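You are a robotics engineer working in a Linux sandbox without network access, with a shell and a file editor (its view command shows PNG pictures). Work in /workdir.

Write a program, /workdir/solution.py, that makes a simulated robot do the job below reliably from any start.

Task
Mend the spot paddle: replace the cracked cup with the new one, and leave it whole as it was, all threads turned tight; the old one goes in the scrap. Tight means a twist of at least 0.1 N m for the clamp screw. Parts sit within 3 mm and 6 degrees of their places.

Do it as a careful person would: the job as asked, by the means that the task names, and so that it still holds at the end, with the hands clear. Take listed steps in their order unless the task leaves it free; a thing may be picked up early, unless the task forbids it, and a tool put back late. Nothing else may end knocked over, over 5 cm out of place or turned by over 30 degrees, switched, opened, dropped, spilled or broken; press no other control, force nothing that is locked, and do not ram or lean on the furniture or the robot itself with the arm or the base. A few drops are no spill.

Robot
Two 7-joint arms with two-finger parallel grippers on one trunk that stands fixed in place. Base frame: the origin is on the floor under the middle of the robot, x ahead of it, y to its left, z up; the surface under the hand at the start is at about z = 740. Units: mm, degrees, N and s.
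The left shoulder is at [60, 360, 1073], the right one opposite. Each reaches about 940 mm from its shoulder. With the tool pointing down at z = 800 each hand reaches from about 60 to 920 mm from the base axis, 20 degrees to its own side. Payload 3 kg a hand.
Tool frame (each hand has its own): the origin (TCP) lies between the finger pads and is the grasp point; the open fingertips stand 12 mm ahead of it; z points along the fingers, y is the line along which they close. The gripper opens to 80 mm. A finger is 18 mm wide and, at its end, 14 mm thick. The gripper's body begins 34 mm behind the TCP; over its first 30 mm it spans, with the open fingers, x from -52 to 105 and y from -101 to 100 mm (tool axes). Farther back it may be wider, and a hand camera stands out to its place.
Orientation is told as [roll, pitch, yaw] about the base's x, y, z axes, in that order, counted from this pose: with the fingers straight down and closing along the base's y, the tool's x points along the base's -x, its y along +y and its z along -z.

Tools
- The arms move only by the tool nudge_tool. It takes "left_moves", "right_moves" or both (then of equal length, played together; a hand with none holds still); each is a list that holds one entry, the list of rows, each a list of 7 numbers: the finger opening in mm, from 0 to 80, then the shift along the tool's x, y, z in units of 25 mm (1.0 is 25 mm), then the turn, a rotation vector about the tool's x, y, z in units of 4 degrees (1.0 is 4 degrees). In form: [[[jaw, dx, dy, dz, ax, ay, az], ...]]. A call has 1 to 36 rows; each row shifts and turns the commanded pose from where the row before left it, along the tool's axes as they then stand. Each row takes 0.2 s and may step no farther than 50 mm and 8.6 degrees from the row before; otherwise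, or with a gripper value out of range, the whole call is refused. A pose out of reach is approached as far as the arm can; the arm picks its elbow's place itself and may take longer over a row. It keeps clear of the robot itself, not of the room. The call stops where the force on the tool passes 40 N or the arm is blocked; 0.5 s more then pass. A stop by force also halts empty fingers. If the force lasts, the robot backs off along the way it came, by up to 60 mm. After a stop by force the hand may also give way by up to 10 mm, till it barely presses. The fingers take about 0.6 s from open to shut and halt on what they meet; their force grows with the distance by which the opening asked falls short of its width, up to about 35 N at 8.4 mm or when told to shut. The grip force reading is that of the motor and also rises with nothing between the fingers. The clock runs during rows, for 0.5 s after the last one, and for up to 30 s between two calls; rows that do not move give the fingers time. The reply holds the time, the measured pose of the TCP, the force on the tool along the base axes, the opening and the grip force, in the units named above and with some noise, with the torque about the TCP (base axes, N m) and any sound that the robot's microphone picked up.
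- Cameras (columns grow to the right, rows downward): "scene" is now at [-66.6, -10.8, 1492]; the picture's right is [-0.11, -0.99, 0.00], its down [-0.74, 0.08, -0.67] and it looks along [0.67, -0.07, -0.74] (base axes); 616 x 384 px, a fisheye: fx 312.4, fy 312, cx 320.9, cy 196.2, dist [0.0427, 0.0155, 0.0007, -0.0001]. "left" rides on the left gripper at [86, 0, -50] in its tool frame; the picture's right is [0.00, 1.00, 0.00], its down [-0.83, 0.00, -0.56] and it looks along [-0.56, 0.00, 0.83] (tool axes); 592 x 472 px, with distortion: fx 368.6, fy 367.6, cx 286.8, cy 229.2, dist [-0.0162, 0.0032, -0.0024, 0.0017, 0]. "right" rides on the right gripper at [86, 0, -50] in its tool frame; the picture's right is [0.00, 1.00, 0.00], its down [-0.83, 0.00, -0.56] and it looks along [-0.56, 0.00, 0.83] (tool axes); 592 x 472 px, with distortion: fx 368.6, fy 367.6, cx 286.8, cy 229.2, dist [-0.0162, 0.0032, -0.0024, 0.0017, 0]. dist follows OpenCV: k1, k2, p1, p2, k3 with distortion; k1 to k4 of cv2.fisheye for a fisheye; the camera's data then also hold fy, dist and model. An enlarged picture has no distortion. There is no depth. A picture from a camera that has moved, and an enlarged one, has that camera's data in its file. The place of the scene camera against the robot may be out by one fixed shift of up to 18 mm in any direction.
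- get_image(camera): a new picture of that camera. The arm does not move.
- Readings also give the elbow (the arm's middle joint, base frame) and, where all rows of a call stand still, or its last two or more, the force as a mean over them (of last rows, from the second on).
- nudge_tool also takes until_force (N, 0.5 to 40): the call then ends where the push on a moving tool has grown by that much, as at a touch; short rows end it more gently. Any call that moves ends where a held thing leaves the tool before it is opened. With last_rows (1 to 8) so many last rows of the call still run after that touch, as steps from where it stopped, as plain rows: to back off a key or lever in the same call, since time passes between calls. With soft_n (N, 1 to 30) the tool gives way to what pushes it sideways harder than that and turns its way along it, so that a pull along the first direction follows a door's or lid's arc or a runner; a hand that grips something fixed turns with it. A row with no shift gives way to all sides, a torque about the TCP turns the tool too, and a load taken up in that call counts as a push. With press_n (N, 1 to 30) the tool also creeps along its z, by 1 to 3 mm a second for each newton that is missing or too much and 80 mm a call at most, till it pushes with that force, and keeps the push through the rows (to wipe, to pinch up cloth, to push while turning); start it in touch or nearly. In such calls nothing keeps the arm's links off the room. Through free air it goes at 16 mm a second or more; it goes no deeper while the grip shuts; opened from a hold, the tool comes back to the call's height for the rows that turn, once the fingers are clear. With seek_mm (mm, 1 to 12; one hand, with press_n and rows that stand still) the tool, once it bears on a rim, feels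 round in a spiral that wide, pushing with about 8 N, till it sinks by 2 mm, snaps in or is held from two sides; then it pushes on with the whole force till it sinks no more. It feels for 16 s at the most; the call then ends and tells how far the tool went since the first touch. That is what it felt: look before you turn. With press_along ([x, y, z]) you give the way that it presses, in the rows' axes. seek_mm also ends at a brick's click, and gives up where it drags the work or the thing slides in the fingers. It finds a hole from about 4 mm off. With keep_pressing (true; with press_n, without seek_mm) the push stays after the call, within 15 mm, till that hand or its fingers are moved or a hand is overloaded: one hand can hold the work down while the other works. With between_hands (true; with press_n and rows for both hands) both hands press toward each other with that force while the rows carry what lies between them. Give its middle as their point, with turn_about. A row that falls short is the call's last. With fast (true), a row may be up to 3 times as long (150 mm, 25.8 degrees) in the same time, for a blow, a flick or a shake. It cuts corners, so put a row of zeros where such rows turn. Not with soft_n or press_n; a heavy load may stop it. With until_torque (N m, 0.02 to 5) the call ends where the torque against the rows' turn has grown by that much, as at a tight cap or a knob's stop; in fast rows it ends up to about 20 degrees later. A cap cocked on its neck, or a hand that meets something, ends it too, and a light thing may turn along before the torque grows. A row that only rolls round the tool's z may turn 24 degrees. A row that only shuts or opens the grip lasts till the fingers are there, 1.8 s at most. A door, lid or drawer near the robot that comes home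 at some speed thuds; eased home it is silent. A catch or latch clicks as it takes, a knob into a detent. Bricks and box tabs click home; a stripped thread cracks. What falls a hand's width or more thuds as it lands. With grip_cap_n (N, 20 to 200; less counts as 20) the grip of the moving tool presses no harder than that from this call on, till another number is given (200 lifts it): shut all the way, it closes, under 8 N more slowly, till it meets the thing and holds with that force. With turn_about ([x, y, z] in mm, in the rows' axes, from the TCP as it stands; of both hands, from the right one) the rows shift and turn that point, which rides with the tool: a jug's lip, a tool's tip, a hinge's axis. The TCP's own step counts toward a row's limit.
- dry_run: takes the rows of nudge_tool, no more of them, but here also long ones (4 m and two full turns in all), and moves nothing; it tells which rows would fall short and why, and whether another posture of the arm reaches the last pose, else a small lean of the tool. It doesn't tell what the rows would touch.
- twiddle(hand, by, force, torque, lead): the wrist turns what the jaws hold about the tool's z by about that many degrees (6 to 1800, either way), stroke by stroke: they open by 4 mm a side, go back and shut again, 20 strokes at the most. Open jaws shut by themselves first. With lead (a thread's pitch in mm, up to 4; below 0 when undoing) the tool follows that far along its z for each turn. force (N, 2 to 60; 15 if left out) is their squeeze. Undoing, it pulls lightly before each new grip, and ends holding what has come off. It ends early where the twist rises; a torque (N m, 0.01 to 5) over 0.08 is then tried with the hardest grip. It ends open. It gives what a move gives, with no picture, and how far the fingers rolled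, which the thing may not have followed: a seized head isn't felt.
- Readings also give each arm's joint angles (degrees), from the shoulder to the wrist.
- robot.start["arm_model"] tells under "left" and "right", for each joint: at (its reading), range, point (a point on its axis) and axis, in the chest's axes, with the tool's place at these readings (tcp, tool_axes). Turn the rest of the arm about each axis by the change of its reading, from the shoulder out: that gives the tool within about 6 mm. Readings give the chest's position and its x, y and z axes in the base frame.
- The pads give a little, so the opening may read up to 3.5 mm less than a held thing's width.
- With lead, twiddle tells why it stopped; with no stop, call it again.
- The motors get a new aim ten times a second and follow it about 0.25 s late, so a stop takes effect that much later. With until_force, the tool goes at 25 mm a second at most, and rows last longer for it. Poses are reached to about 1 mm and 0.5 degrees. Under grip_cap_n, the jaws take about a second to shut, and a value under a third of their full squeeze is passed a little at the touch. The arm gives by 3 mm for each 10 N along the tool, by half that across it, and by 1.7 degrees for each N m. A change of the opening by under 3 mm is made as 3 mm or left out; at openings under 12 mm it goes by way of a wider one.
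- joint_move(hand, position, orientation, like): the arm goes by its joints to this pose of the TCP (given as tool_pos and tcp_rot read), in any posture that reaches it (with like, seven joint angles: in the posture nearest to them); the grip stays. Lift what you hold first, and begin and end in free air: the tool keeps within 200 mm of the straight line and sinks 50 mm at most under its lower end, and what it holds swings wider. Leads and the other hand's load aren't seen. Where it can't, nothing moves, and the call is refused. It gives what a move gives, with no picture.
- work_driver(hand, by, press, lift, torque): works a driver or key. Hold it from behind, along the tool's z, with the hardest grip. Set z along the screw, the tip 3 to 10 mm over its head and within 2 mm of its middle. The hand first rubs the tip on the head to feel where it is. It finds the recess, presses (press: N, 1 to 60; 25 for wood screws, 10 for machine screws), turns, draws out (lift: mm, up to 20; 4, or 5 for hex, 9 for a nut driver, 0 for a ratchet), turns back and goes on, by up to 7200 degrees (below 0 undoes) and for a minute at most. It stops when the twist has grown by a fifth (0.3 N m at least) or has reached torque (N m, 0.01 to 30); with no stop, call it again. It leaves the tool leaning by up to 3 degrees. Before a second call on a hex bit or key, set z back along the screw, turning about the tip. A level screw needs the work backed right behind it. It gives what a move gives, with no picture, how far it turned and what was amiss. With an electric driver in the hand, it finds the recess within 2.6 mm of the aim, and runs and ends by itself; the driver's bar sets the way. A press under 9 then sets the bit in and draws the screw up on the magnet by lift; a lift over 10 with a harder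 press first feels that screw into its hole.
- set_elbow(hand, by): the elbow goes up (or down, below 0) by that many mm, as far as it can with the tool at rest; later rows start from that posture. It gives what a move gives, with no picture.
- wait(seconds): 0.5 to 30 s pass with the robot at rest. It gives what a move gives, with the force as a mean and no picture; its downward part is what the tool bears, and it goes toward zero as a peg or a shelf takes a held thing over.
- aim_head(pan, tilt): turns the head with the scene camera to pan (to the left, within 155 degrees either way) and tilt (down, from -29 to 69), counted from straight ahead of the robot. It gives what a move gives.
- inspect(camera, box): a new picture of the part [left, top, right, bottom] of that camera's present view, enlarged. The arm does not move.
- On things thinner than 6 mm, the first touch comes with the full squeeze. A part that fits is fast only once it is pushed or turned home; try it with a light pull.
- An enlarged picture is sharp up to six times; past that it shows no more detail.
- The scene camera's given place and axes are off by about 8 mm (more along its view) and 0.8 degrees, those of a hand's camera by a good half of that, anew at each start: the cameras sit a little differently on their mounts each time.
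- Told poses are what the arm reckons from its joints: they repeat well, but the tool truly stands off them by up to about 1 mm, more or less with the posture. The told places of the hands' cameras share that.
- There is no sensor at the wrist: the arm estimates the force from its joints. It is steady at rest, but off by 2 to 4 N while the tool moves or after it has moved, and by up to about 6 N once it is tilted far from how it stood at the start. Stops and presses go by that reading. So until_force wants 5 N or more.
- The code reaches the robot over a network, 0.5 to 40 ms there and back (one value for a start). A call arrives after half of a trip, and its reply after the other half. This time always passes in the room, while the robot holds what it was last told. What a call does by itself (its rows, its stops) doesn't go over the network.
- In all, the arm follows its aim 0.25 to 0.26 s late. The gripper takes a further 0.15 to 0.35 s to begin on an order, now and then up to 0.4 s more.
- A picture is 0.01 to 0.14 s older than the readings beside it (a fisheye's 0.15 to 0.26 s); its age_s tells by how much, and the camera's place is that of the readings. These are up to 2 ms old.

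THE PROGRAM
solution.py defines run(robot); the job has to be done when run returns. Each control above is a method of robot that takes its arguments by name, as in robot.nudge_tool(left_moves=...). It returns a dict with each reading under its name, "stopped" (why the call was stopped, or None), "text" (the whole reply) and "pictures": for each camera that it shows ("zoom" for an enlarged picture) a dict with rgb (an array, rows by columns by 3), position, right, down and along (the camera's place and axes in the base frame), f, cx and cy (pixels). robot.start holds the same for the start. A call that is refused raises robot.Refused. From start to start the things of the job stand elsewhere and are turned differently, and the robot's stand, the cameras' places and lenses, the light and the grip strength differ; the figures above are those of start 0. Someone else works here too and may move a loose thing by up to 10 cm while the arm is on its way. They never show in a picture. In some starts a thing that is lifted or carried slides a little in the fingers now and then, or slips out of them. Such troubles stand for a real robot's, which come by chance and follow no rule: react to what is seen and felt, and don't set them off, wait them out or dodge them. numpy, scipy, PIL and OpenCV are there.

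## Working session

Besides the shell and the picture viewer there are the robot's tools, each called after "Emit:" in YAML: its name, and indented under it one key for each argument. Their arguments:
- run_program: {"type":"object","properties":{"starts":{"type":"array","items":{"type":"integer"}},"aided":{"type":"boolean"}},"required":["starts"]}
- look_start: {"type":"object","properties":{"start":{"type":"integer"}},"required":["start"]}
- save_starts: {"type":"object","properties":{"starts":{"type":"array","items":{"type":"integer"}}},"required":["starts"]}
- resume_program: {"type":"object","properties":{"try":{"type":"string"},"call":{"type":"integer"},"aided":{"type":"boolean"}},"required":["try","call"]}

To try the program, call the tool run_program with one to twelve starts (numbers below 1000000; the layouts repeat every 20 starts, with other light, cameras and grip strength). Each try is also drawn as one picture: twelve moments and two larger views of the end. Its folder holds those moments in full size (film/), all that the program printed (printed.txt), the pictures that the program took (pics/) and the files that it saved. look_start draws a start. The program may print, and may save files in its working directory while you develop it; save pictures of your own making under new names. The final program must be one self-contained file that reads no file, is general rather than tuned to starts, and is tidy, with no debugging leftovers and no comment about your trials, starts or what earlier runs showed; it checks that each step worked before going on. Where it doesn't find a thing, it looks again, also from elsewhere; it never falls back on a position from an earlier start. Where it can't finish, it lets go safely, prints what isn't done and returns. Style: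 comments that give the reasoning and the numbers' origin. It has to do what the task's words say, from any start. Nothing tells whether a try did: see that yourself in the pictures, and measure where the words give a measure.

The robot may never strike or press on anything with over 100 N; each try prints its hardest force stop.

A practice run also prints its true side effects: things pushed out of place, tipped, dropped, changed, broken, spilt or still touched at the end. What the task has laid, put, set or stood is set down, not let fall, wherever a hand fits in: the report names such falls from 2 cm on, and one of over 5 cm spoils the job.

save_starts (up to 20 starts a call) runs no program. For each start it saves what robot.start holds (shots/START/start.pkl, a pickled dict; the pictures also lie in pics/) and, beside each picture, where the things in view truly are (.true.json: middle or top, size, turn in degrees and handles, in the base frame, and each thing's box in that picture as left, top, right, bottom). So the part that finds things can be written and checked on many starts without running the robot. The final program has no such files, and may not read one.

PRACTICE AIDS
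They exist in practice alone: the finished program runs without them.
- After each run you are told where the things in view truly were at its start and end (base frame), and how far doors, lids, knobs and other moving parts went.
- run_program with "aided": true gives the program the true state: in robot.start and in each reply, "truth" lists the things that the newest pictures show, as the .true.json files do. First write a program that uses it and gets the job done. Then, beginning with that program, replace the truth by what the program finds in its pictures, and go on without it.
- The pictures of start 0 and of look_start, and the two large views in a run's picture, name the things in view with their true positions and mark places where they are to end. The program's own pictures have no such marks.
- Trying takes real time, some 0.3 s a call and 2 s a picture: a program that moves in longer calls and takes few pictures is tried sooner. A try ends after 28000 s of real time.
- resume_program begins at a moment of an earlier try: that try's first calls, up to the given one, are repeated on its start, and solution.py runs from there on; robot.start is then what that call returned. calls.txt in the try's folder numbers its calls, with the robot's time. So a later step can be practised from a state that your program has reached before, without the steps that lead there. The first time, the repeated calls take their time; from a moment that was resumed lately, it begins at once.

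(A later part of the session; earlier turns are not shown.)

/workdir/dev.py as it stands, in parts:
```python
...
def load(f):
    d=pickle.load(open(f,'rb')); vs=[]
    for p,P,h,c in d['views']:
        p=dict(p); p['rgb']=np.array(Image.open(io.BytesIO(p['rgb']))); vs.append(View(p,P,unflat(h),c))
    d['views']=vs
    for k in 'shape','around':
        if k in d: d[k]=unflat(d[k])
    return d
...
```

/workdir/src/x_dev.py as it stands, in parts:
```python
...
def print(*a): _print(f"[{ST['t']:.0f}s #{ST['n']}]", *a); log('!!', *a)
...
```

```bash
cd /workdir && for r in 015 016 017 018 019 020 021; do echo "== $r $(wc -l < runs/${r}_start0/solution.py)"; tail -n 22 runs/${r}_start0/printed.txt | cut -c1-200; done 2>&1 | head -150
```

```text
== 015 109
10 held 0.03 rise 0.1 gap 9.3 [454.9, 85.8, 818.6] 59.7 screw -52.0 -52.0 -90.0
10 held 0.11 rise 0.02 gap 9.7 [454.9, 85.5, 818.6] 49.8 screw -53.0 -53.0 -90.0
80 held 0.07 rise 0.14 gap 9.5 [454.7, 85.5, 818.5] 50.1 screw -56.0 -56.0 -90.0
80 held 0.02 rise -0.01 gap 9.5 [455.0, 85.6, 818.4] 50.3 screw -59.0 -59.0 -90.0
80 held 0.05 rise 0.07 gap 9.3 [455.2, 86.0, 818.2] 50.1 screw -62.0 -61.0 -90.0
80 held 0.02 rise -0.03 gap 9.3 [455.1, 85.7, 818.1] 50.1 screw -65.0 -65.0 -90.0
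-10 held -0.13 rise -0.14 gap 9.5 [455.0, 85.8, 818.1] 59.8 screw -62.0 -62.0 -90.0
-10 held -0.09 rise -0.01 gap 9.7 [455.1, 85.7, 818.2] 69.6 screw -61.0 -61.0 -90.0
-10 held -0.12 rise -0.13 gap 9.7 [454.7, 84.6, 818.3] 79.7 screw -60.0 -60.0 -90.0
-10 held -0.02 rise -0.18 gap 9.5 [454.8, 85.1, 818.3] 89.7 screw -60.0 -60.0 -90.0
-10 held -0.12 rise -0.02 gap 9.3 [455.1, 85.3, 818.3] 99.7 screw -60.0 -60.0 -90.0
-10 held -0.05 rise -0.19 gap 9.7 [455.1, 85.7, 818.3] 109.7 screw -59.0 -59.0 -90.0
-10 held 0.04 rise 0.08 gap 9.7 [455.3, 85.3, 818.1] 119.7 screw -56.0 -56.0 -90.0
-10 held -0.18 rise -0.04 gap 9.7 [455.6, 85.0, 818.2] 129.6 screw -55.0 -55.0 -90.0
-10 held -0.03 rise 0.02 gap 9.3 [454.5, 85.1, 818.2] 59.1 screw -51.0 -51.0 -90.0
-10 held -0.05 rise -0.18 gap 9.3 [454.7, 85.0, 818.2] 69.5 screw -48.0 -48.0 -90.0
-10 held -0.05 rise -0.12 gap 9.5 [454.9, 85.2, 818.2] 79.6 screw -44.0 -44.0 -90.0
-10 held -0.05 rise 0.17 gap 9.7 [455.2, 85.2, 818.3] 89.5 screw -43.0 -43.0 -90.0
-10 held -0.02 rise -0.15 gap 9.7 [455.2, 85.5, 818.3] 99.6 screw -40.0 -40.0 -90.0
-10 held 0.01 rise 0.15 gap 9.3 [455.4, 85.0, 818.3] 109.9 screw -37.0 -37.0 -90.0
-10 held -0.02 rise -0.1 gap 9.3 [455.7, 84.9, 818.3] 119.8 screw -36.0 -36.0 -90.0
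-10 held -0.02 rise 0.02 gap 9.5 [455.7, 85.1, 818.3] 129.6 screw -32.0 -32.0 -90.0
== 016 112
r 587.0 [454.9, 86.7, 824.8] [-0.1, 0.0, 130.2] e [-0.1  0.7 -0.2] F [0.4, 1.1, -0.5] T [-0.14, 0.29, 0.05] gap 17.7 0.0  
r 588.1 [454.9, 85.4, 818.5] [0.0, 0.0, 129.6] e [-0.1 -0.6 -0.5] F [0.2, 1.1, -0.3] T [-0.17, 0.0, -0.03] gap 17.7 0.0  
20 held -0.01 rise -0.03 gap 9.7 [454.8, 85.3, 818.4] [0.0, 0.4, 0.1] 109.6 screw 30.0 -90.0
20 held -0.06 rise 0.03 gap 9.7 [454.7, 85.4, 818.4] [0.8, 2.5, -0.7] 89.5 screw 10.0 -90.0
20 held -0.03 rise -0.03 gap 9.7 [454.7, 85.4, 818.5] [-0.3, 0.5, -0.2] 69.5 screw -10.0 -90.0
20 held 0.04 rise 0.0 gap 8.9 [455.1, 85.9, 819.3] [-3.7, 1.9, 0.2] 49.7 screw -20.0 -90.0
20 held 0.02 rise 0.13 gap 8.9 [455.1, 85.1, 819.2] [-0.8, -0.5, -1.1] 109.6 screw -36.0 -90.0
20 held -0.03 rise -0.1 gap 9.1 [454.9, 85.3, 819.2] [-3.5, -0.4, -1.3] 89.6 screw -37.0 -90.0
20 held 0.18 rise 0.2 gap 9.5 [454.8, 85.6, 818.3] [-3.6, 1.0, -0.5] 69.5 screw -37.0 -90.0
20 held 0.04 rise 0.14 gap 9.7 [455.0, 86.1, 818.4] [-1.4, 3.4, -0.7] 49.8 screw -37.0 -90.0
80 held 0.05 rise 0.09 gap 9.5 [455.1, 86.4, 819.3] [-0.1, 4.8, -1.8] 49.6 screw -38.0 -90.0
80 held 0.01 rise 0.01 gap 9.5 [455.3, 86.3, 819.4] [-1.9, 4.6, -1.6] 49.4 screw -39.0 -90.0
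80 held 0.01 rise -0.04 gap 9.7 [454.9, 86.0, 818.7] [-0.5, 2.8, -0.9] 49.5 screw -40.0 -90.0
80 held -0.09 rise -0.07 gap 9.5 [454.9, 86.3, 819.2] [0.1, 2.1, -0.5] 49.7 screw -41.0 -90.0
-20 held 0.08 rise -0.01 gap 8.9 [454.4, 85.1, 819.2] [-3.5, 0.8, -0.1] 69.9 screw -41.0 -90.0
-20 held -0.06 rise -0.02 gap 9.1 [454.9, 86.0, 819.3] [-3.7, 2.0, -0.6] 89.6 screw -31.0 -90.0
-20 held 0.06 rise 0.14 gap 9.1 [455.0, 85.5, 819.2] [-1.8, 1.7, -0.7] 109.9 screw -10.0 -90.0
-20 held 0.01 rise -0.07 gap 8.9 [455.2, 85.6, 819.3] [0.6, 2.1, -0.1] 129.6 screw 10.0 -90.0
-20 held -0.02 rise 0.1 gap 9.3 [454.9, 85.7, 819.3] [-4.2, 0.0, -1.7] 69.7 screw 30.0 -90.0
-20 held -0.01 rise -0.16 gap 9.7 [454.9, 85.9, 818.9] [-0.8, 0.4, -0.4] 89.7 screw 50.0 -90.0
-20 held 0.02 rise -0.08 gap 9.7 [454.8, 86.0, 818.9] [-3.9, 0.7, -0.5] 110.0 screw 70.0 -90.0
-20 held -0.04 rise 0.28 gap 9.7 [455.0, 85.8, 818.9] [-1.1, 1.8, -0.6] 129.7 screw 89.0 -90.0
== 017 112
r 49.1 [453.5, 86.9, 825.6] [0.2, -0.1, 130.4] e [-1.5  0.9  0.6] F [0.0, 0.5, 0.2] T [-0.12, 0.07, 0.05] gap 18.1 0.1  
r 50.4 [455.6, 85.4, 819.0] [0.2, 0.0, 129.9] e [ 0.6 -0.6 -0. ] F [-1.1, 0.0, -0.1] T [-0.08, 0.07, -0.03] gap 18.1 0.0  
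20 held -0.01 rise 0.02 gap 8.9 [455.3, 85.4, 819.2] [-0.6, 0.2, -0.4] 109.9 screw -90.0 -90.0
20 held 0.06 rise 0.06 gap 9.5 [455.0, 85.5, 819.6] [-0.6, -0.9, -0.3] 89.9 screw -91.0 -90.0
20 held 0.18 rise -0.14 gap 8.9 [454.8, 85.7, 819.6] [-2.1, -0.6, 0.5] 69.8 screw -91.0 -90.0
20 held 0.15 rise 0.15 gap 8.9 [454.8, 86.5, 819.2] [-3.0, 5.0, 0.4] 50.0 screw -95.0 -90.0
20 held 0.08 rise 0.07 gap 9.3 [455.0, 86.1, 818.4] [1.3, 1.4, -0.7] 109.9 screw -95.0 -90.0
20 held 0.01 rise 0.25 gap 9.3 [455.0, 86.6, 819.1] [-1.6, 2.3, 0.3] 89.9 screw -95.0 -90.0
20 held 0.16 rise 0.03 gap 8.9 [454.8, 85.7, 819.1] [-2.5, -0.4, 0.5] 69.9 screw -95.0 -90.0
20 held 0.18 rise 0.22 gap 8.9 [454.8, 86.7, 819.2] [-4.5, 0.2, -0.1] 49.8 screw -95.0 -90.0
80 held 0.09 rise -0.1 gap 9.1 [455.1, 86.3, 819.2] [-1.3, 4.3, -0.5] 49.8 screw -95.0 -90.0
80 held 0.24 rise 0.09 gap 9.3 [454.5, 86.1, 818.4] [-4.3, 1.8, 0.7] 49.9 screw -96.0 -90.0
80 held -0.19 rise -0.05 gap 8.9 [454.9, 86.4, 819.4] [-2.4, 3.4, -0.6] 50.1 screw -97.0 -90.0
80 held 0.08 rise 0.0 gap 9.3 [454.8, 86.1, 818.4] [-3.7, 0.2, -0.4] 50.1 screw -97.0 -90.0
-20 held -0.08 rise -0.34 gap 9.1 [454.8, 86.2, 819.4] [-3.0, 4.2, -1.2] 69.9 screw -96.0 -90.0
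-20 held -0.16 rise -0.09 gap 9.1 [454.9, 86.3, 819.4] [-2.9, -0.4, 0.7] 90.1 screw -96.0 -90.0
-20 held 0.0 rise -0.08 gap 9.1 [455.5, 85.3, 819.4] [-0.4, 0.3, 0.5] 109.9 screw -96.0 -90.0
-20 held 0.01 rise 0.09 gap 9.1 [455.9, 85.6, 819.2] [0.8, 1.2, -1.4] 130.0 screw -78.0 -90.0
-20 held -0.08 rise -0.1 gap 9.1 [455.2, 86.5, 819.1] [0.1, 4.1, 0.3] 70.0 screw -58.0 -90.0
-20 held -0.06 rise 0.03 gap 9.1 [455.2, 86.0, 819.1] [-0.8, 1.6, -0.4] 89.9 screw -37.0 -90.0
-20 held 0.0 rise -0.03 gap 9.1 [455.5, 85.8, 819.2] [1.1, -0.4, 1.2] 109.9 screw -17.0 -90.0
-20 held 0.0 rise 0.01 gap 9.1 [455.7, 86.0, 819.4] [0.7, 0.6, -0.2] 129.9 screw 4.0 -90.0
== 018 100
l 45.1 [450.2, 400.0, 999.8] [-0.1, -0.2, 0.2] e [ 0.2  0.  -0.2] F [1.0, 0.7, -0.2] T [0.11, -0.15, 0.01] gap 40.3 0.1  
r 45.1 [527.8, 49.5, 898.6] [-0.4, -25.3, 179.6] e [ 0.1 -0.1 -0.1] F [-2.1, 0.4, -3.3] T [-0.01, -0.13, 0.03] gap 80.0 0.1  
r 47.2 [421.9, -208.9, 900.9] [0.3, 0.3, -179.5] e [ 1.9 -0.9  0.9] F [-0.7, -0.1, -1.6] T [0.0, 0.03, -0.12] gap 50.0 0.0  
r 53.7 [397.7, -207.9, 830.4] [0.1, -0.1, -179.9] e [-0.3  0.1  0.4] F [0.2, -1.0, -1.3] T [0.11, 0.19, -0.03] gap 50.0 0.2  
r 55.6 [398.9, -207.9, 780.0] [0.1, -0.1, 179.6] e [ 0.9  0.1 -0. ] F [-0.9, -0.3, 0.8] T [-0.03, 0.06, -0.04] gap 50.0 0.1  
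r 57.4 [397.2, -207.8, 763.7] [-0.4, -0.1, -179.9] e [-0.8  0.2 -0.3] F [0.0, 0.4, -1.2] T [-0.06, 0.0, 0.09] gap 50.0 0.0  
r 59.2 [397.0, -208.0, 763.7] [-0.3, 0.2, -180.0] e [-1.  -0.  -0.3] F [-0.11, -0.2, 0.03] T [0.0, 0.12, 0.06] gap 31.4 35.0  
   T cross screwdriver [435.0, -208.0, 763.0] 0.0 0 [748.0, 779.0]
r 62.8 [396.8, -208.3, 964.6] [0.0, 0.1, -179.9] e [-1.2 -0.3  0.6] F [-0.7, -0.5, -2.0] T [-0.03, 0.16, -0.23] gap 31.4 35.5  
[-24.3, -32.8, 51.7, 157.1, 33.8, 49.8, -181.0]
r 64.9 [419.9, -208.4, 979.1] [-0.1, 0.0, 120.3] e [-0.1 -0.4 -0.9] F [-0.4, -0.5, -2.3] T [0.06, 0.12, -0.1] gap 31.4 35.2  
r 67.1 [420.2, -208.0, 979.5] [0.0, -0.2, 59.8] e [ 0.2 -0.  -0.5] F [-0.7, -0.7, -1.9] T [0.06, 0.01, -0.19] gap 31.4 34.5  
[-46.0, -49.7, 68.0, 150.3, 51.4, 65.1, -75.5]
r 70.1 [479.8, -79.7, 950.3] [60.3, -90.0, -0.6] e [-0.2  0.3  0.3] F [-1.3, 5.2, 2.2] T [-0.26, 0.14, -0.48] gap 31.4 35.0  
[-50.2, 21.7, 67.2, 152.4, 132.5, 62.8, -180.3]
   T cross screwdriver [480.0, -80.0, 912.0] 47.0 90 [810.0, 1014.0]
l 73.5 [480.3, -80.0, 1059.1] [0.1, -0.1, 60.1] e [ 0.3  0.  -0.9] F [-0.4, 0.7, 1.6] T [-0.13, -0.2, 0.05] gap 50.4 0.1  
   T cross screwdriver [481.0, -80.0, 912.0] 42.0 90 [810.0, 1014.0]
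l 76.7 [479.6, -79.8, 1001.5] [0.1, -0.1, 60.1] e [-0.4  0.2 -0.5] F [0.2, 0.0, 1.3] T [0.22, -0.01, -0.03] gap 50.4 0.0  
== 019 98
l 78.7 [480.1, -80.5, 1002.5] [-0.1, 0.3, 59.8] e [ 0.6 -0.7  1.1] F [0.35, -0.68, 2.02] T [0.25, 0.01, 0.0] gap 27.2 34.6  
   T cross screwdriver [481.0, -80.0, 912.0] -11.0 90 [810.0, 1014.0]
r 80.5 [480.0, -80.1, 950.9] [24.9, -89.9, 34.8] e [0.  0.  0.8] F [-1.3, 5.08, 1.75] T [-0.22, 0.3, -0.35] gap 60.2 0.0  
   T cross screwdriver [479.0, -80.0, 910.0] 111.0 90 [808.0, 1012.0]
r 81.9 [430.0, -166.6, 951.7] [28.9, -89.9, 30.8] e [ 0.5 -0.2  0.6] F [-0.6, 5.8, 4.2] T [-0.34, 0.32, -0.3] gap 60.2 0.0  
   T cross screwdriver [479.0, -80.0, 910.0] 111.0 90 [808.0, 1012.0]
l 83.0 [479.9, -79.7, 1051.4] [-0.1, 0.3, 59.8] e [0.4 0.1 0. ] F [0.2, 0.0, -2.0] T [0.22, -0.06, -0.12] gap 24.3 33.9  
r 86.3 [450.6, -400.4, 999.9] [0.0, 0.0, 0.1] e [ 0.6 -0.4 -0.1] F [-0.1, 1.6, -0.1] T [-0.22, 0.24, -0.04] gap 60.2 0.1  
l 88.5 [455.3, 86.3, 1030.3] [0.5, 0.0, 0.3] e [0.3 0.3 0.3] F [0.8, -1.1, -2.2] T [0.01, -0.11, -0.07] gap 24.3 34.7  
l 90.2 [454.6, 85.3, 1010.5] [0.0, 0.1, -0.2] e [-0.4 -0.7  0.5] F [0.2, -1.1, -0.7] T [0.04, -0.13, -0.01] gap 24.3 34.6  
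l 91.1 [454.5, 85.4, 1010.1] [0.0, 0.0, -0.2] e [-0.5 -0.6  0.1] F [-0.03, -0.89, -0.07] T [-0.01, -0.16, -0.04] gap 24.3 35.0  
   T clamp screw [455.0, 86.0, 796.0] -90.0 0 [783.0, 810.0]
   T clamp screw [455.0, 14.0, 796.0] -90.0 0 [783.0, 810.0]
   T cross screwdriver [454.0, 86.0, 919.0] 46.0 90 [817.0, 1021.0]
{'stopped': 'the bit has found no recess', 'time': 154.5, 'turned': 0.0}
l 154.5 [463.8, 86.3, 999.7] [-0.5, 2.0, -93.0] e [  8.8   0.3 -10.3] F [0.68, -0.27, 2.62] T [0.01, -0.14, 0.01] gap 24.3 34.2 the bit has found no recess 
   T clamp screw [455.0, 86.0, 796.0] -90.0 0 [783.0, 810.0]
   T clamp screw [455.0, 14.0, 796.0] -90.0 0 [783.0, 810.0]
   T cross screwdriver [464.0, 90.0, 909.0] 86.0 88 [806.0, 1011.0]
   T paddle carrier [427.0, 50.0, 780.0] -90.0 0 [748.0, 811.0]
== 020 99
l 78.0 [479.3, -81.2, 992.1] [0.1, -3.2, 59.8] e [ 0.3 -0.6 -0.3] F [-0.2, 0.6, -0.4] T [0.11, -0.03, 0.03] gap 50.4 0.0  
l 79.6 [479.8, -81.2, 992.2] [0.0, -3.2, 59.8] e [ 0.8 -0.6 -0.2] F [0.62, -0.13, -0.06] T [0.17, -0.01, 0.05] gap 32.7 35.1  
   T cross screwdriver [480.0, -80.0, 912.0] 27.0 90 [810.0, 1014.0]
r 80.9 [479.9, -80.1, 950.1] [16.7, -90.0, 43.1] e [-0.1  0.   0. ] F [-1.87, 5.72, 3.72] T [-0.51, 0.23, -0.52] gap 60.2 0.1  
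   T cross screwdriver [480.0, -80.0, 912.0] 31.0 90 [810.0, 1014.0]
r 82.1 [430.0, -167.3, 950.5] [29.7, -89.8, 30.1] e [ 0.4 -0.8  0.4] F [-1.2, 6.1, 1.9] T [-0.21, 0.2, -0.48] gap 60.2 0.0  
l 83.0 [478.8, -80.6, 1043.0] [0.0, -3.2, 59.8] e [-0.2  0.   0.6] F [0.1, -0.1, -2.1] T [0.27, -0.08, -0.13] gap 32.7 34.9  
r 86.3 [450.3, -400.4, 1000.1] [-0.3, 0.2, 0.0] e [ 0.3 -0.4  0.1] F [-0.3, 1.1, 0.1] T [-0.13, 0.21, -0.04] gap 60.2 0.1  
l 88.5 [455.9, 85.7, 1030.0] [-0.1, 0.0, 0.2] e [ 0.9 -0.3  0. ] F [1.5, -0.9, -1.7] T [-0.07, 0.01, -0.09] gap 32.7 34.9  
l 90.6 [454.9, 86.0, 1001.3] [-0.1, 0.0, -0.2] e [-0.1  0.  -0.7] F [0.9, 0.3, -0.6] T [-0.15, -0.16, -0.16] gap 32.7 35.1  
l 91.5 [454.9, 86.0, 1001.4] [-0.1, 0.0, -0.2] e [-0.1  0.  -0.6] F [0.8, 0.21, -0.66] T [-0.13, -0.18, -0.17] gap 32.7 34.6  
   T clamp screw [455.0, 86.0, 796.0] -90.0 0 [783.0, 810.0]
   T cross screwdriver [452.0, 86.0, 922.0] -176.0 87 [819.0, 1025.0]
{'stopped': 'the twist has grown', 'time': 110.6, 'turned': 5.0}
l 110.6 [456.8, 85.0, 989.0] [-0.2, 0.2, -25.3] e [  1.8  -1.  -13. ] F [1.5, 0.5, -0.3] T [0.13, 0.11, 0.14] gap 32.7 34.8 the twist has grown 
   T clamp screw [455.0, 86.0, 796.0] -105.0 0 [783.0, 810.0]
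   T clamp screw [455.0, 14.0, 796.0] -90.0 0 [783.0, 810.0]
   T cross screwdriver [452.0, 87.0, 909.0] 158.0 86 [806.0, 1012.0]
   T paddle carrier [427.0, 50.0, 780.0] -90.0 0 [748.0, 811.0]
== 021 98
5 19.6 [456.2, 84.7, 989.0] [1.6, 1.4, 8.4] Tz 0.11 screw -64.0 car -90.0 None 
5 14.6 [456.9, 84.5, 989.0] [0.5, 0.2, 9.1] Tz 0.01 screw -69.0 car -90.0 None 
5 9.6 [457.8, 84.7, 988.9] [-1.3, 0.6, 10.1] Tz 0.05 screw -74.0 car -90.0 None 
5 4.6 [457.6, 84.2, 988.9] [-0.4, 0.6, 8.9] Tz -0.1 screw -77.0 car -90.0 None 
5 -0.3 [457.3, 85.2, 988.9] [0.8, 1.2, 9.5] Tz 0.16 screw -78.0 car -90.0 None 
5 -5.4 [457.8, 84.6, 988.9] [-0.8, 0.1, 8.2] Tz 0.11 screw -81.0 car -90.0 None 
5 -10.2 [457.4, 83.8, 988.9] [0.0, 0.1, 8.0] Tz 0.16 screw -86.0 car -90.0 None 
5 -15.4 [457.8, 84.4, 988.9] [0.5, -0.7, 10.1] Tz 0.12 screw -91.0 car -90.0 None 
5 -20.2 [457.8, 84.6, 988.9] [0.7, -0.3, 8.0] Tz 0.2 screw -96.0 car -90.0 None 
5 -25.1 [457.1, 84.2, 989.0] [1.0, 0.7, 8.5] Tz 0.21 screw -101.0 car -90.0 None 
5 -30.0 [457.4, 84.2, 989.0] [-0.1, -1.0, 8.9] Tz 0.32 screw -105.0 car -90.0 None 
5 -34.8 [457.0, 84.2, 989.0] [0.4, -0.6, 8.6] Tz 0.31 screw -110.0 car -90.0 None 
5 -40.0 [456.5, 83.6, 989.0] [-1.5, 0.4, 10.9] Tz 0.45 screw -115.0 car -90.0 None 
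5 -44.9 [457.0, 83.6, 988.9] [-0.8, -0.8, 9.6] Tz 0.45 screw -120.0 car -90.0 None 
5 -49.8 [456.1, 84.1, 989.0] [-1.0, -0.9, 8.9] Tz 0.54 screw -125.0 car -90.0 None 
5 -54.6 [457.6, 85.0, 988.9] [-0.6, -1.1, 12.0] Tz 0.63 screw -130.0 car -90.0 None 
5 -59.4 [456.7, 84.2, 988.9] [-1.0, -1.0, 8.9] Tz 0.61 screw -135.0 car -90.0 None 
5 -64.2 [456.8, 84.2, 988.9] [-1.2, -1.7, 8.9] Tz 0.63 screw -139.0 car -90.0 None 
-5 -60.6 [457.6, 83.5, 989.0] [-0.8, -1.3, 9.6] Tz -0.07 screw -139.0 car -90.0 None 
```

```bash
cd /workdir && python - <<'E'
import pickle,glob
for f in sorted(glob.glob('runs/028_start123/d0*.pkl')):
    d=pickle.load(open(f,'rb'))
    print(f[-28:], [(t['centre'],t['yaw'],t['tilt']) for t in d['truth'] if t['name'] in('clamp screw',)], [t['yaw'] for t in d['truth'] if t['name']=='paddle carrier'])
print([t for t in d['truth'] if 'screw' in t['name']])
E
```

```text
t123/d006_heldscrewcover.pkl [] [-90.0]
rt123/d010_heldleftscrew.pkl [([365.0, -135.0, 802.0], 128.0, 0), ([405.0, -35.0, 796.0], -90.0, 0)] [-90.0]
t123/d015_heldrightscrew.pkl [([365.0, -135.0, 763.0], 128.0, 0), ([364.0, -180.0, 802.0], 131.0, 1)] [-90.0]
art123/d019_heldclampbar.pkl [([365.0, -135.0, 763.0], 128.0, 0), ([366.0, -180.0, 763.0], 131.0, 0)] [-90.0]
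art123/d025_heldpadstrip.pkl [([365.0, -135.0, 763.0], 128.0, 0), ([366.0, -180.0, 763.0], 131.0, 0)] [-90.0]
t123/d028_heldcrackedcup.pkl [([365.0, -135.0, 763.0], 128.0, 0), ([366.0, -180.0, 763.0], 131.0, 0)] [-90.0]
start123/d032_heldnewcup.pkl [([365.0, -135.0, 763.0], 128.0, 0), ([366.0, -180.0, 763.0], 131.0, 0)] [-90.0]
art123/d037_heldpadstrip.pkl [([365.0, -135.0, 763.0], 128.0, 0), ([366.0, -180.0, 763.0], 131.0, 0)] [-90.0]
art123/d042_heldclampbar.pkl [([365.0, -135.0, 763.0], 128.0, 0), ([366.0, -180.0, 763.0], 131.0, 0)] [-90.0]
rt123/d053_heldleftscrew.pkl [([404.0, 36.0, 836.0], 128.0, 0), ([366.0, -180.0, 763.0], 131.0, 0)] [-90.0]
t123/d062_heldrightscrew.pkl [([403.0, 36.0, 796.0], 106.0, 0), ([404.0, -37.0, 835.0], 130.0, 1)] [-90.0]
t123/d069_heldscrewcover.pkl [([403.0, 35.0, 796.0], 106.0, 0), ([403.0, -37.0, 796.0], 117.0, 0)] [-91.0]
[{'name': 'clamp screw', 'centre': [403.0, 35.0, 796.0], 'size': [11.0, 11.0, 27.0], 'yaw': 106.0, 'tilt': 0, 'foot_top_z': [783.0, 810.0]}, {'name': 'clamp screw', 'centre': [403.0, -37.0, 796.0], 'size': [11.0, 11.0, 27.0], 'yaw': 117.0, 'tilt': 0, 'foot_top_z': [783.0, 810.0]}, {'name': 'screw cover', 'centre': [403.0, -1.0, 832.0], 'size': [100.0, 22.0, 12.0], 'yaw': -90.0, 'tilt': 0, 'foot_top_z': [826.0, 838.0]}, {'name': 'cross screwdriver', 'centre': [385.0, -258.0, 763.0], 'size': [204.0, 34.0, 31.0], 'yaw': 0.0, 'tilt': 0, 'foot_top_z': [748.0, 779.0], 'handles': [[329.0, -258.0, 763.0]]}]
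```

```bash
cd /workdir && awk '/bring left pad strip/,0' runs/028_start121/log.txt | cut -c1-170 | head -120
```

```text
> bring left pad strip board [ -8. 190.   8.   0.   0.   0.]
  129 310.6 l [503.9, -96.3, 850.3] [0.1, 0.0, -91.4] F[-0.2, -1.8, -0.4] gap 33.8 j7 -18.8  
FIT v21 carrier True 0.77 0.85 at [504.2 -50.  748.   -0.   -0.   -1.2] moved [-0.1  0.3 -0.   0.  -0.1  0.2] ERR [ 0.2  0.6 -0.5] yaw -1.2 tilt 0/0
> pick left pad strip [  0.  -46.   12.9 127.3 127.3   0. ]
  131 312.1 l [503.1, -96.2, 821.4] [0.0, -0.1, -91.4] F[0.2, -1.0, 1.6] gap 33.8 j7 -17.8  
  132 314.6 l [503.0, -96.0, 806.9] [0.0, -0.1, -91.4] F[0.3, -0.4, 1.1] gap 33.8 j7 -17.3  
  133 315.3 l [503.2, -96.2, 808.0] [0.0, -0.1, -91.4] F[0.7, 0.0, 1.2] gap 33.8 j7 -17.3  
  134 316.8 l [503.1, -96.1, 802.5] [0.0, -0.1, -91.4] F[0.0, 0.0, 1.9] gap 33.8 j7 -17.1  
  135 317.5 l [503.3, -96.3, 803.8] [0.0, -0.1, -91.4] F[-0.3, -0.6, 1.0] gap 33.8 j7 -17.2  
  136 318.6 l [502.8, -96.9, 804.7] [0.0, -0.1, -91.0] F[-1.6, -2.7, 3.5] gap 21.2 j7 -16.8  
  137 320.3 l [502.7, -93.4, 827.1] [-0.2, 0.1, -91.1] F[-1.4, 2.7, -14.0] gap 21.2 j7 -18.1  
  138 321.2 l [503.4, -95.8, 840.1] [0.2, 0.0, -91.3] F[0.4, 1.2, -13.3] gap 21.2 j7 -18.5  
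> put left board [ -8. 190.   8.   0.   0.   0.]
  139 323.2 l [525.9, 78.5, 836.9] [0.0, -0.5, -90.1] F[0.7, -0.4, 0.9] gap 0.0 j7 -29.4 row 8 (left hand): the held thing left the tool; the commanded pose is 
  140 324.7 l [525.7, 78.4, 837.1] [0.0, -0.5, -90.1] F[0.4, -0.3, 0.7] gap 0.0 j7 -29.4  
!! Trying again: the pad strip slipped out of the fingers.
  141 325.8 l [525.7, 78.4, 837.1] [0.1, -0.5, -90.1] F[0.5, -0.3, 0.8] gap 34.1 j7 -29.4  
  142 327.1 l [526.1, 78.9, 866.8] [0.1, -0.5, -90.1] F[0.8, -1.4, 0.2] gap 34.1 j7 -32.1  
> find left pad strip
  143 329.8 l [577.3, 148.0, 928.6] [0.2, -0.1, -156.6] F[0.3, -0.4, 1.6] gap 34.1 j7 -104.7  
  145 333.0 l [507.0, 178.2, 928.5] [0.1, 0.2, -71.9] F[-0.1, -2.5, 0.8] gap 34.1 j7 -36.6  
  147 336.1 l [471.4, 110.9, 928.4] [0.1, 0.1, 13.1] F[0.7, -1.2, 0.0] gap 34.1 j7 49.0  
FIT v22 carrier False 0.28 0.30 at [511.9 -35.9 747.9  -0.   -0.   -1.3] moved [ 7.4 14.3 -0.  -0.   0.  -0.2] ERR [ -5.1 -70.2  -0.5] yaw -5.3 tilt 0/0
SEEK v23 pad strip (array([516.4,  36.6, 791.8,   0.1,  -0.2,   5.7]), [0.96, 0.96], 'ERR [ 0.4 -0.4  0.3] yaw -0.3 tilt 0/0') 1.1
  149 339.1 l [510.9, 34.6, 880.7] [0.3, -0.1, 4.7] F[0.9, 0.0, 0.3] gap 34.1 j7 64.0  
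  151 342.2 l [514.2, 43.0, 880.7] [0.2, -0.1, -80.4] F[0.5, -1.7, 0.1] gap 34.1 j7 -13.3  
  153 345.4 l [521.6, 38.4, 880.7] [0.2, 0.0, -165.4] F[0.2, -0.4, 1.4] gap 34.1 j7 -92.3  
FIT v24 pad strip True 0.93 0.87 at [516.3  36.7 791.9  -0.1  -0.2   5.7] moved [ -9.3 -87.7 -33.7   0.3  -0.2   5.8] ERR [ 0.3 -0.3  0.4] yaw -0.3 tilt 0/0
  155 348.8 l [520.2, -8.6, 850.5] [0.0, -0.1, -84.5] F[-0.9, -0.8, 0.2] gap 34.1 j7 -12.9  
FIT v25 pad strip True 0.93 1.00 at [516.   37.2 792.1  -0.3  -0.2   5.7] moved [-0.3  0.5  0.2 -0.2 -0.   0. ] ERR [0.  0.2 0.6] yaw -0.3 tilt 0/0
> pick left pad strip [  0.  -46.   12.9 127.3 127.3   0. ]
  157 350.2 l [519.7, -9.0, 821.1] [0.0, -0.1, -84.6] F[0.2, -0.5, 1.6] gap 34.1 j7 -11.2  
  158 352.7 l [520.0, -9.3, 807.4] [0.0, -0.1, -84.6] F[0.1, -0.8, 1.6] gap 34.1 j7 -10.6  
  159 353.5 l [520.1, -9.3, 807.5] [0.0, -0.1, -84.6] F[0.1, -0.8, 1.7] gap 34.1 j7 -10.6  
  160 355.0 l [520.6, -8.8, 804.4] [-0.1, -0.1, -84.6] F[-0.6, -1.7, 4.2] gap 34.1 j7 -10.6  
  161 355.9 l [520.5, -8.5, 805.2] [0.0, -0.1, -84.5] F[-0.9, -0.1, 0.9] gap 34.1 j7 -10.6  
  162 357.0 l [520.4, -8.4, 805.3] [0.4, -0.3, -84.5] F[0.0, -0.7, 1.7] gap 21.2 j7 -10.2  
  163 358.7 l [520.0, -8.0, 834.9] [0.4, -0.3, -84.5] F[0.3, -1.2, -0.2] gap 21.2 j7 -11.8  
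> put left board [ -8. 190.   8.   0.   0.   0.]
  164 361.0 l [527.4, 94.3, 804.6] [-0.2, 0.1, -90.0] F[0.5, -1.1, 0.9] gap 21.2 j7 -21.9 row 9 (left hand): F passed its limit at 45 N (the readings are from a 
  165 362.1 l [528.7, 93.6, 804.6] [-0.5, -0.2, -90.0] F[0.6, -0.5, -0.2] gap 21.2 j7 -22.5 row 3 (left hand): F passed its limit at 52 N (the readings are from a 
!! Trying again: the hand did not get the pad strip to its place.
> put left board [ -8. 190.   8.   0.   0.   0.]
  166 363.4 l [529.6, 92.7, 803.9] [-0.8, -0.5, -90.4] F[1.0, -1.8, 4.3] gap 21.2 j7 -23.5 row 4 (left hand): F passed its limit at 52 N (the readings are from a 
  167 364.6 l [529.8, 93.1, 803.8] [-1.0, -0.6, -90.3] F[-0.2, -1.7, 3.9] gap 21.2 j7 -23.9 row 4 (left hand): F passed its limit at 52 N (the readings are from a 
!! Trying again: the hand did not get the pad strip to its place.
> put left board [ -8. 190.   8.   0.   0.   0.]
  168 365.7 l [528.9, 93.6, 804.0] [-0.9, -0.5, -90.5] F[0.9, -2.3, 2.1] gap 21.2 j7 -24.0 row 3 (left hand): F passed its limit at 40 N (the readings are from a 
  169 367.0 l [530.0, 93.6, 804.0] [-0.9, -0.3, -90.5] F[1.3, -1.9, 4.9] gap 21.2 j7 -24.3 row 4 (left hand): F passed its limit at 55 N (the readings are from a 
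!! Trying again: the hand did not get the pad strip to its place.
> put left board [ -8. 190.   8.   0.   0.   0.]
  170 368.2 l [530.2, 94.3, 804.0] [-0.9, -0.7, -90.3] F[-0.5, 0.5, 6.0] gap 21.2 j7 -24.5 row 4 (left hand): F passed its limit at 53 N (the readings are from a 
  171 369.4 l [530.8, 93.4, 804.1] [-0.5, -0.4, -90.2] F[-0.4, -0.6, 3.8] gap 21.2 j7 -24.1 row 4 (left hand): F passed its limit at 54 N (the readings are from a 
!! Trying again: the hand did not get the pad strip to its place.
> put left board [ -8. 190.   8.   0.   0.   0.]
  172 370.6 l [530.3, 93.2, 804.0] [-0.7, -0.5, -90.5] F[-1.8, -1.5, 6.5] gap 21.2 j7 -24.7 row 4 (left hand): F passed its limit at 50 N (the readings are from a 
  173 371.8 l [531.2, 92.6, 803.7] [-0.9, -0.5, -90.3] F[-0.7, -1.5, 5.6] gap 21.2 j7 -25.0 row 4 (left hand): F passed its limit at 56 N (the readings are from a 
!! Trying again: the hand did not get the pad strip to its place.
> put left board [ -8. 190.   8.   0.   0.   0.]
  174 373.0 l [531.3, 92.2, 803.9] [-0.7, -0.6, -90.2] F[-0.7, -0.9, 7.6] gap 21.2 j7 -24.9 row 4 (left hand): F passed its limit at 52 N (the readings are from a 
  175 374.2 l [532.2, 91.4, 805.0] [-0.6, -0.4, -89.8] F[0.3, 0.1, 8.5] gap 21.2 j7 -24.7 row 4 (left hand): F passed its limit at 52 N (the readings are from a 
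!! Trying again: the hand did not get the pad strip to its place.
> put left board [ -8. 190.   8.   0.   0.   0.]
  176 375.4 l [531.8, 90.5, 804.2] [0.0, -0.6, -89.8] F[0.5, 0.6, 4.9] gap 21.3 j7 -24.3 row 4 (left hand): F passed its limit at 51 N (the readings are from a 
  177 376.6 l [531.5, 90.0, 804.2] [-0.2, -0.6, -89.9] F[0.3, 0.8, 5.1] gap 21.3 j7 -24.7 row 4 (left hand): F passed its limit at 53 N (the readings are from a 
!! Trying again: the hand did not get the pad strip to its place.
!! Giving up: the pad strip could not be put in its place. Not done: take the pad strip off; scrap the cracked cup; fit the new cup; fit the pad strip; fit the clamp bar;
> put left board [ -8. 190.   8.   0.   0.   0.]
  178 377.9 l [531.6, 89.5, 803.9] [-0.2, -1.0, -90.2] F[-0.5, -1.3, 6.3] gap 21.3 j7 -25.3 row 4 (left hand): F passed its limit at 54 N (the readings are from a 
  179 379.1 l [531.4, 89.1, 804.0] [-0.2, -0.8, -89.9] F[0.8, -2.6, 4.3] gap 21.3 j7 -25.1 row 4 (left hand): F passed its limit at 49 N (the readings are from a 
  180 380.4 l [531.4, 89.1, 803.9] [-0.4, -0.9, -89.9] F[-0.3, -1.1, 5.2] gap 21.3 j7 -25.4 row 4 (left hand): F changed by as much as was asked; the commanded po 
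  181 381.9 l [531.7, 88.9, 803.9] [-0.4, -0.8, -89.9] F[1.3, -1.9, 4.1] gap 34.1 j7 -25.5  
  182 383.2 l [531.7, 90.6, 833.4] [-0.4, -0.8, -89.9] F[1.0, 0.4, -0.5] gap 34.3 j7 -27.8  
  183 387.1 l [449.3, 429.6, 1020.1] [0.2, -0.1, 0.2] F[0.7, -1.2, 0.3] gap 34.3 j7 17.9  
```

```bash
cd /workdir && for r in runs/027_* runs/028_*; do echo == $r; awk '/> pick left (pad strip|screw cover)/{p=1; name=$4} p&&/gap 2[01]\.|gap 19\./{print name, $0} /^> put|^!!/{p=0}' $r/log.txt | cut -c1-120 | head -8; done
```

```text
== runs/027_start120
screw   26 49.5 l [454.8, 49.7, 821.6] [0.0, -0.3, -90.0] F[0.7, 0.0, 0.2] gap 21.3 j7 -29.6  
screw   27 51.2 l [454.7, 50.4, 850.6] [0.0, -0.3, -90.0] F[0.4, 0.0, 0.7] gap 21.3 j7 -33.4  pop
pad   138 319.5 l [454.9, 5.4, 804.8] [-0.2, -0.5, -90.0] F[1.1, -0.1, 1.4] gap 21.3 j7 -17.6  
pad   139 321.2 l [454.5, 5.2, 835.4] [-0.3, -0.5, -90.0] F[0.9, -0.5, 0.5] gap 21.3 j7 -20.5  
== runs/027_start121
screw   26 51.0 l [505.1, -50.1, 821.5] [0.2, 0.2, -90.0] F[1.0, -1.1, 0.9] gap 21.3 j7 -23.6  
screw   27 52.7 l [504.6, -50.0, 851.6] [-0.1, 0.3, -90.0] F[0.5, 0.1, -0.7] gap 21.3 j7 -25.6  pop
pad   140 323.2 l [504.5, -96.4, 804.6] [-0.1, -0.1, -90.0] F[-1.9, -3.3, 2.8] gap 21.2 j7 -16.1  
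pad   141 324.9 l [505.8, -95.0, 834.2] [-0.1, -0.1, -90.0] F[1.3, -1.6, -0.2] gap 21.2 j7 -17.5  
== runs/027_start124
screw   38 73.3 l [504.8, -101.0, 820.6] [0.0, -0.1, -89.8] F[-2.1, 0.9, 1.0] gap 21.3 j7 -26.5  
screw   39 75.1 l [505.0, -100.6, 850.7] [0.1, -0.1, -89.7] F[1.1, 0.3, -1.4] gap 21.3 j7 -27.6  pop
pad   150 347.1 l [506.1, -146.9, 804.5] [-0.1, 0.6, -90.6] F[0.1, -0.8, 0.4] gap 21.3 j7 -20.3  
pad   151 348.8 l [506.4, -145.7, 834.3] [-0.1, 0.5, -90.6] F[0.9, 0.2, -2.0] gap 21.3 j7 -21.2  
== runs/027_start132
screw   26 51.1 l [404.6, 0.2, 820.8] [-0.1, 0.2, -90.6] F[-1.3, 0.3, -1.4] gap 21.1 j7 -17.6  
screw   27 52.8 l [405.3, -0.0, 851.2] [0.0, 0.2, -90.6] F[-0.1, -0.1, -2.9] gap 21.1 j7 -21.7  pop
pad   141 324.7 l [406.1, -47.1, 805.2] [-0.1, -0.9, -91.3] F[-0.1, 0.6, -2.1] gap 21.4 j7 -71.4  
pad   142 326.4 l [406.1, -47.2, 834.4] [-0.2, -0.9, -91.3] F[0.1, -0.4, -0.9] gap 21.4 j7 -68.7  
== runs/028_start120
screw   26 48.7 l [454.8, 49.5, 820.4] [0.0, 0.0, -89.9] F[1.6, -0.4, 0.6] gap 21.3 j7 -28.8  
screw   27 50.4 l [454.3, 50.6, 849.9] [0.0, 0.1, -89.9] F[2.0, -0.6, 0.5] gap 21.3 j7 -32.8  pop
pad   136 318.1 l [454.9, 4.2, 804.5] [-0.2, 0.0, -90.4] F[0.7, -0.6, 1.7] gap 21.3 j7 -77.6  
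pad   137 319.8 l [454.6, 4.6, 834.2] [-0.2, 0.0, -90.4] F[3.0, 0.1, 1.0] gap 21.3 j7 -75.0  
== runs/028_start121
screw   26 49.6 l [504.9, -50.6, 822.6] [0.0, 0.1, -89.9] F[-0.8, -0.7, 1.0] gap 21.3 j7 -24.0  
screw   27 51.4 l [504.8, -49.9, 851.9] [0.0, 0.0, -89.9] F[0.2, -1.0, 0.6] gap 21.3 j7 -25.1  pop
pad   136 318.6 l [502.8, -96.9, 804.7] [0.0, -0.1, -91.0] F[-1.6, -2.7, 3.5] gap 21.2 j7 -16.8  
pad   137 320.3 l [502.7, -93.4, 827.1] [-0.2, 0.1, -91.1] F[-1.4, 2.7, -14.0] gap 21.2 j7 -18.1  
pad   138 321.2 l [503.4, -95.8, 840.1] [0.2, 0.0, -91.3] F[0.4, 1.2, -13.3] gap 21.2 j7 -18.5  
pad   162 357.0 l [520.4, -8.4, 805.3] [0.4, -0.3, -84.5] F[0.0, -0.7, 1.7] gap 21.2 j7 -10.2  
pad   163 358.7 l [520.0, -8.0, 834.9] [0.4, -0.3, -84.5] F[0.3, -1.2, -0.2] gap 21.2 j7 -11.8  
== runs/028_start123
screw   26 49.9 l [404.9, -0.6, 821.3] [0.3, 0.3, -90.1] F[-0.3, 0.0, -0.8] gap 21.2 j7 -19.1  
screw   27 51.6 l [404.8, 0.3, 851.0] [0.0, 0.1, -90.2] F[-0.1, -0.1, -0.3] gap 21.1 j7 -23.8  pop
pad   166 355.9 l [405.4, -44.9, 804.8] [-0.1, -0.2, -89.8] F[-0.9, -0.2, 1.9] gap 21.2 j7 -20.1  
pad   167 357.6 l [404.3, -45.0, 833.9] [-0.1, -0.2, -89.8] F[-0.5, -0.4, -0.2] gap 21.2 j7 -22.6  
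pad   217 441.8 l [504.8, -56.4, 762.1] [-0.1, -0.4, -90.3] F[-1.0, 0.8, 0.9] gap 21.1 j7 -39.5  
pad   218 443.5 l [505.2, -56.0, 792.0] [-0.1, -0.4, -90.3] F[-1.6, -0.3, -1.6] gap 21.1 j7 -40.1  
screw   467 1031.7 l [311.8, 191.1, 768.9] [-0.1, 0.3, -89.6] F[-1.0, -0.8, 0.4] gap 21.2 j7 -50.9  
screw   468 1033.4 l [312.0, 190.9, 798.5] [-0.1, 0.3, -89.6] F[-1.8, 0.6, -0.2] gap 21.2 j7 -52.4  
== runs/028_start124
screw   38 71.2 l [505.0, -100.4, 822.5] [-0.2, -0.2, -90.2] F[-0.5, -1.2, 0.0] gap 21.3 j7 -27.0  
screw   39 73.0 l [505.6, -100.1, 852.3] [-0.2, -0.2, -90.2] F[-2.1, -1.5, -3.1] gap 21.3 j7 -28.2  pop
pad   148 344.2 l [504.0, -145.9, 804.3] [0.1, 0.0, -91.1] F[-1.7, -0.4, 2.5] gap 21.3 j7 -20.2  
pad   149 346.0 l [504.4, -145.6, 834.8] [0.0, 0.0, -91.1] F[-0.4, 0.7, 0.2] gap 21.3 j7 -21.2  
== runs/028_start132
screw   26 50.3 l [404.5, 0.4, 820.6] [-0.1, 0.4, -90.9] F[-1.3, 0.9, -0.5] gap 21.4 j7 -18.4  
screw   27 52.0 l [405.6, 0.3, 850.6] [0.1, 0.4, -90.9] F[0.6, 1.2, -0.7] gap 21.4 j7 -22.3  pop
pad   160 349.8 l [404.7, -46.1, 804.3] [-0.1, -0.1, -90.6] F[0.5, -0.7, -2.9] gap 21.1 j7 -12.4  
pad   161 351.5 l [404.4, -46.1, 834.9] [-0.1, -0.1, -90.7] F[1.1, 1.0, -2.4] gap 21.1 j7 -15.3  
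== runs/028_start135
screw   26 49.2 l [505.1, 49.4, 822.3] [-0.2, -0.1, -90.0] F[-2.7, -0.9, -0.5] gap 21.1 j7 -32.1  
screw   27 50.9 l [505.2, 49.4, 852.3] [-0.2, -0.1, -90.0] F[1.5, 0.0, -2.9] gap 21.1 j7 -34.9  pop
pad   136 318.4 l [504.9, 4.4, 804.3] [-0.1, 0.0, -90.1] F[1.5, 1.0, -0.6] gap 21.1 j7 -20.4  
pad   137 320.1 l [504.4, 5.6, 834.9] [0.0, 0.0, -90.0] F[1.0, -1.2, -1.3] gap 21.1 j7 -22.0  
```

```bash
cd /workdir && for s in 120 124 132 135; do echo == $s; grep -v "^  " runs/028_start$s/log.txt | awk '/bring right cracked/,0' | cut -c1-175 | head -9; done; grep -h "!!" runs/028_start1{20,24,32,35}/log.txt | cut -c1-100
```

```text
== 120
> bring right cracked cup scrap tray [41.   0.  26.7  0.   0.   0. ]
FIT v24 carrier True 0.75 0.97 at [454.6  50.3 747.9  -0.1   0.   -0.3] moved [-0.1  0.1 -0.1 -0.1  0.  -0.1] ERR [-0.3  0.4 -0.5] yaw -0.3 tilt 0/0
> pick right cracked cup [-55.   0.   6. 180.  -0.   0.]
> put right scrap tray [41.   0.  26.7  0.   0.   0. ]
HELD v25 cracked cup [0.89, 0.89, 0.89] [-0.  -0.2 -0.1  0.1 -0.1 -0.4] ERR [-0.5  0.5 -0.3] yaw 0.5 tilt 0/0
FIT v26 cracked cup True 0.76 1.00 at [615.9 -91.9 774.8   0.    0.2  -0.2] moved [ 0.6 -0.5  0.2 -0.   0.1  0.1] ERR [-0.1  0.2  0.1] yaw -0.2 tilt 0/0
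FIT v27 scrap tray False 0.89 0.26 at [575.  -90.3 748.2   0.    0.   -0. ] moved [ 0.7  0.9  0.3 -0.   0.   0.2] ERR [-0.  -0.3  0.6] yaw -0.0 tilt 0/0
> find right scrap tray ()
FIT v28 carrier True 0.80 0.91 at [454.6  50.4 748.4  -0.1  -0.    0.1] moved [-0.   0.1  0.5  0.  -0.1  0.4] ERR [-0.4  0.4 -0.1] yaw 0.1 tilt 0/0
== 124
> bring right cracked cup scrap tray [41.   0.  26.7  0.   0.   0. ]
FIT v26 carrier True 0.74 1.00 at [ 504.7 -100.2  748.    -0.    -0.    -0.9] moved [ 0.2 -0.3 -0.1 -0.  -0.1  0.2] ERR [ 0.7 -0.8 -0.5] yaw -0.9 tilt 0/0
> pick right cracked cup [-55.   0.   6. 180.  -0.   0.]
> put right scrap tray [41.   0.  26.7  0.   0.   0. ]
HELD v27 cracked cup [0.81, 0.81, 0.81] [-0.  -0.1  0.1  0.1  0.3  0. ] ERR [-1.1 -0.  -0.3] yaw -0.4 tilt 0/0
FIT v28 cracked cup True 0.92 0.99 at [ 666.1 -240.8  775.1    0.     0.1   -0.4] moved [-0.  -0.2  0.4  0.1  0.1 -0.3] ERR [-0.9 -0.5  0.3] yaw -0.4 tilt 0/0
FIT v29 scrap tray False 0.83 0.42 at [ 624.5 -240.6  748.4    0.     0.    -0.1] moved [-0.6 -0.   0.4  0.1 -0.   0. ] ERR [-0.5 -0.6  0.7] yaw -0.1 tilt 0/0
> find right scrap tray ()
FIT v30 carrier True 0.81 0.95 at [504.6 -99.4 747.9  -0.   -0.1  -0.2] moved [-0.2  0.8 -0.  -0.  -0.1  0.8] ERR [ 0.5 -0.3 -0.6] yaw -0.2 tilt 0/0
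== 132
> bring right cracked cup scrap tray [ 0.  41.  26.7  0.   0.  90. ]
FIT v27 carrier True 0.64 0.97 at [405.6  -1.  747.9   0.   -0.    0.8] moved [-0.2 -0.3  0.  -0.  -0.1  2. ] ERR [ 0.6 -1.4 -0.6] yaw 0.8 tilt 0/0
> pick right cracked cup [-55.   0.   6. 180.  -0.   0.]
> put right scrap tray [ 0.  41.  26.7  0.   0.  90. ]
HELD v28 cracked cup [0.74, 0.74, 0.74] [ 0.1  0.1 -0.1 -0.2  0.2  0.3] ERR [ 0.3 -1.4 -0. ] yaw 0.4 tilt 0/0
FIT v29 cracked cup True 0.78 0.94 at [ 482.5 -142.1  774.9   -0.5    0.1  179.5] moved [ 0.2  0.4  0.3 -0.   0.2  0.1] ERR [ 0.5 -1.5  0.3] yaw 0.5 tilt 0/0
FIT v30 scrap tray False 0.77 0.34 at [ 525.6 -141.2  748.3   -0.1   -0.1   90.2] moved [ 1.1 -1.9  0.3  0.  -0.   0.8] ERR [ 0.6 -1.2  0.7] yaw -89.8 tilt 0/0
> find right scrap tray ()
FIT v31 carrier True 0.76 0.94 at [404.3  -1.2 748.5   0.   -0.   -0.2] moved [-1.3 -0.2  0.6  0.   0.  -1. ] ERR [-0.7 -1.1  0.1] yaw -0.2 tilt 0/0
== 135
> bring right cracked cup scrap tray [41.   0.  26.7  0.   0.   0. ]
FIT v24 carrier True 0.86 0.99 at [504.7  50.5 748.    0.1   0.1  -0.1] moved [-0.1 -0.3  0.3  0.1  0.1 -0.1] ERR [-0.3 -0.5 -0.4] yaw -0.1 tilt 0/0
> pick right cracked cup [-55.   0.   6. 180.  -0.   0.]
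> put right scrap tray [41.   0.  26.7  0.   0.   0. ]
HELD v25 cracked cup [0.89, 0.89, 0.9] [ 0.2 -0.1 -0.1  0.2 -0.3  0.1] ERR [0.4 0.5 0.1] yaw 0.2 tilt 0/0
FIT v26 cracked cup True 0.78 0.90 at [ 583.8  -91.   775.     0.1   -0.2 -179.8] moved [ 0.2  0.5  0.4  0.1 -0.   0. ] ERR [-0.2  0.1  0.2] yaw 0.2 tilt 0/0
FIT v27 scrap tray False 0.48 0.30 at [ 631.2  -90.   748.3    0.     0.  -179.9] moved [-6.1 -0.4  0.3 -0.  -0.1 -0.1] ERR [ 6.2 -0.   0.6] yaw 0.1 tilt 0/0
> find right scrap tray ()
FIT v28 carrier True 0.87 0.95 at [504.3  50.9 747.9  -0.1  -0.   -0.1] moved [-0.4  0.4 -0.1 -0.2 -0.1 -0. ] ERR [-0.7  0.  -0.6] yaw -0.1 tilt 0/0
!! Giving up: the scrap tray was not found. Not done: scrap the cracked cup; fit the new cup; fit th
!! Giving up: the scrap tray was not found. Not done: scrap the cracked cup; fit the new cup; fit th
!! Trying again: the fingers missed the pad strip.
!! Trying again: the fingers met something beside the pad strip.
!! Trying again: the fingers met something beside the pad strip.
!! Giving up: the scrap tray was not found. Not done: scrap the cracked cup; fit the new cup; fit th
!! Giving up: the scrap tray was not found. Not done: scrap the cracked cup; fit the new cup; fit th
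```

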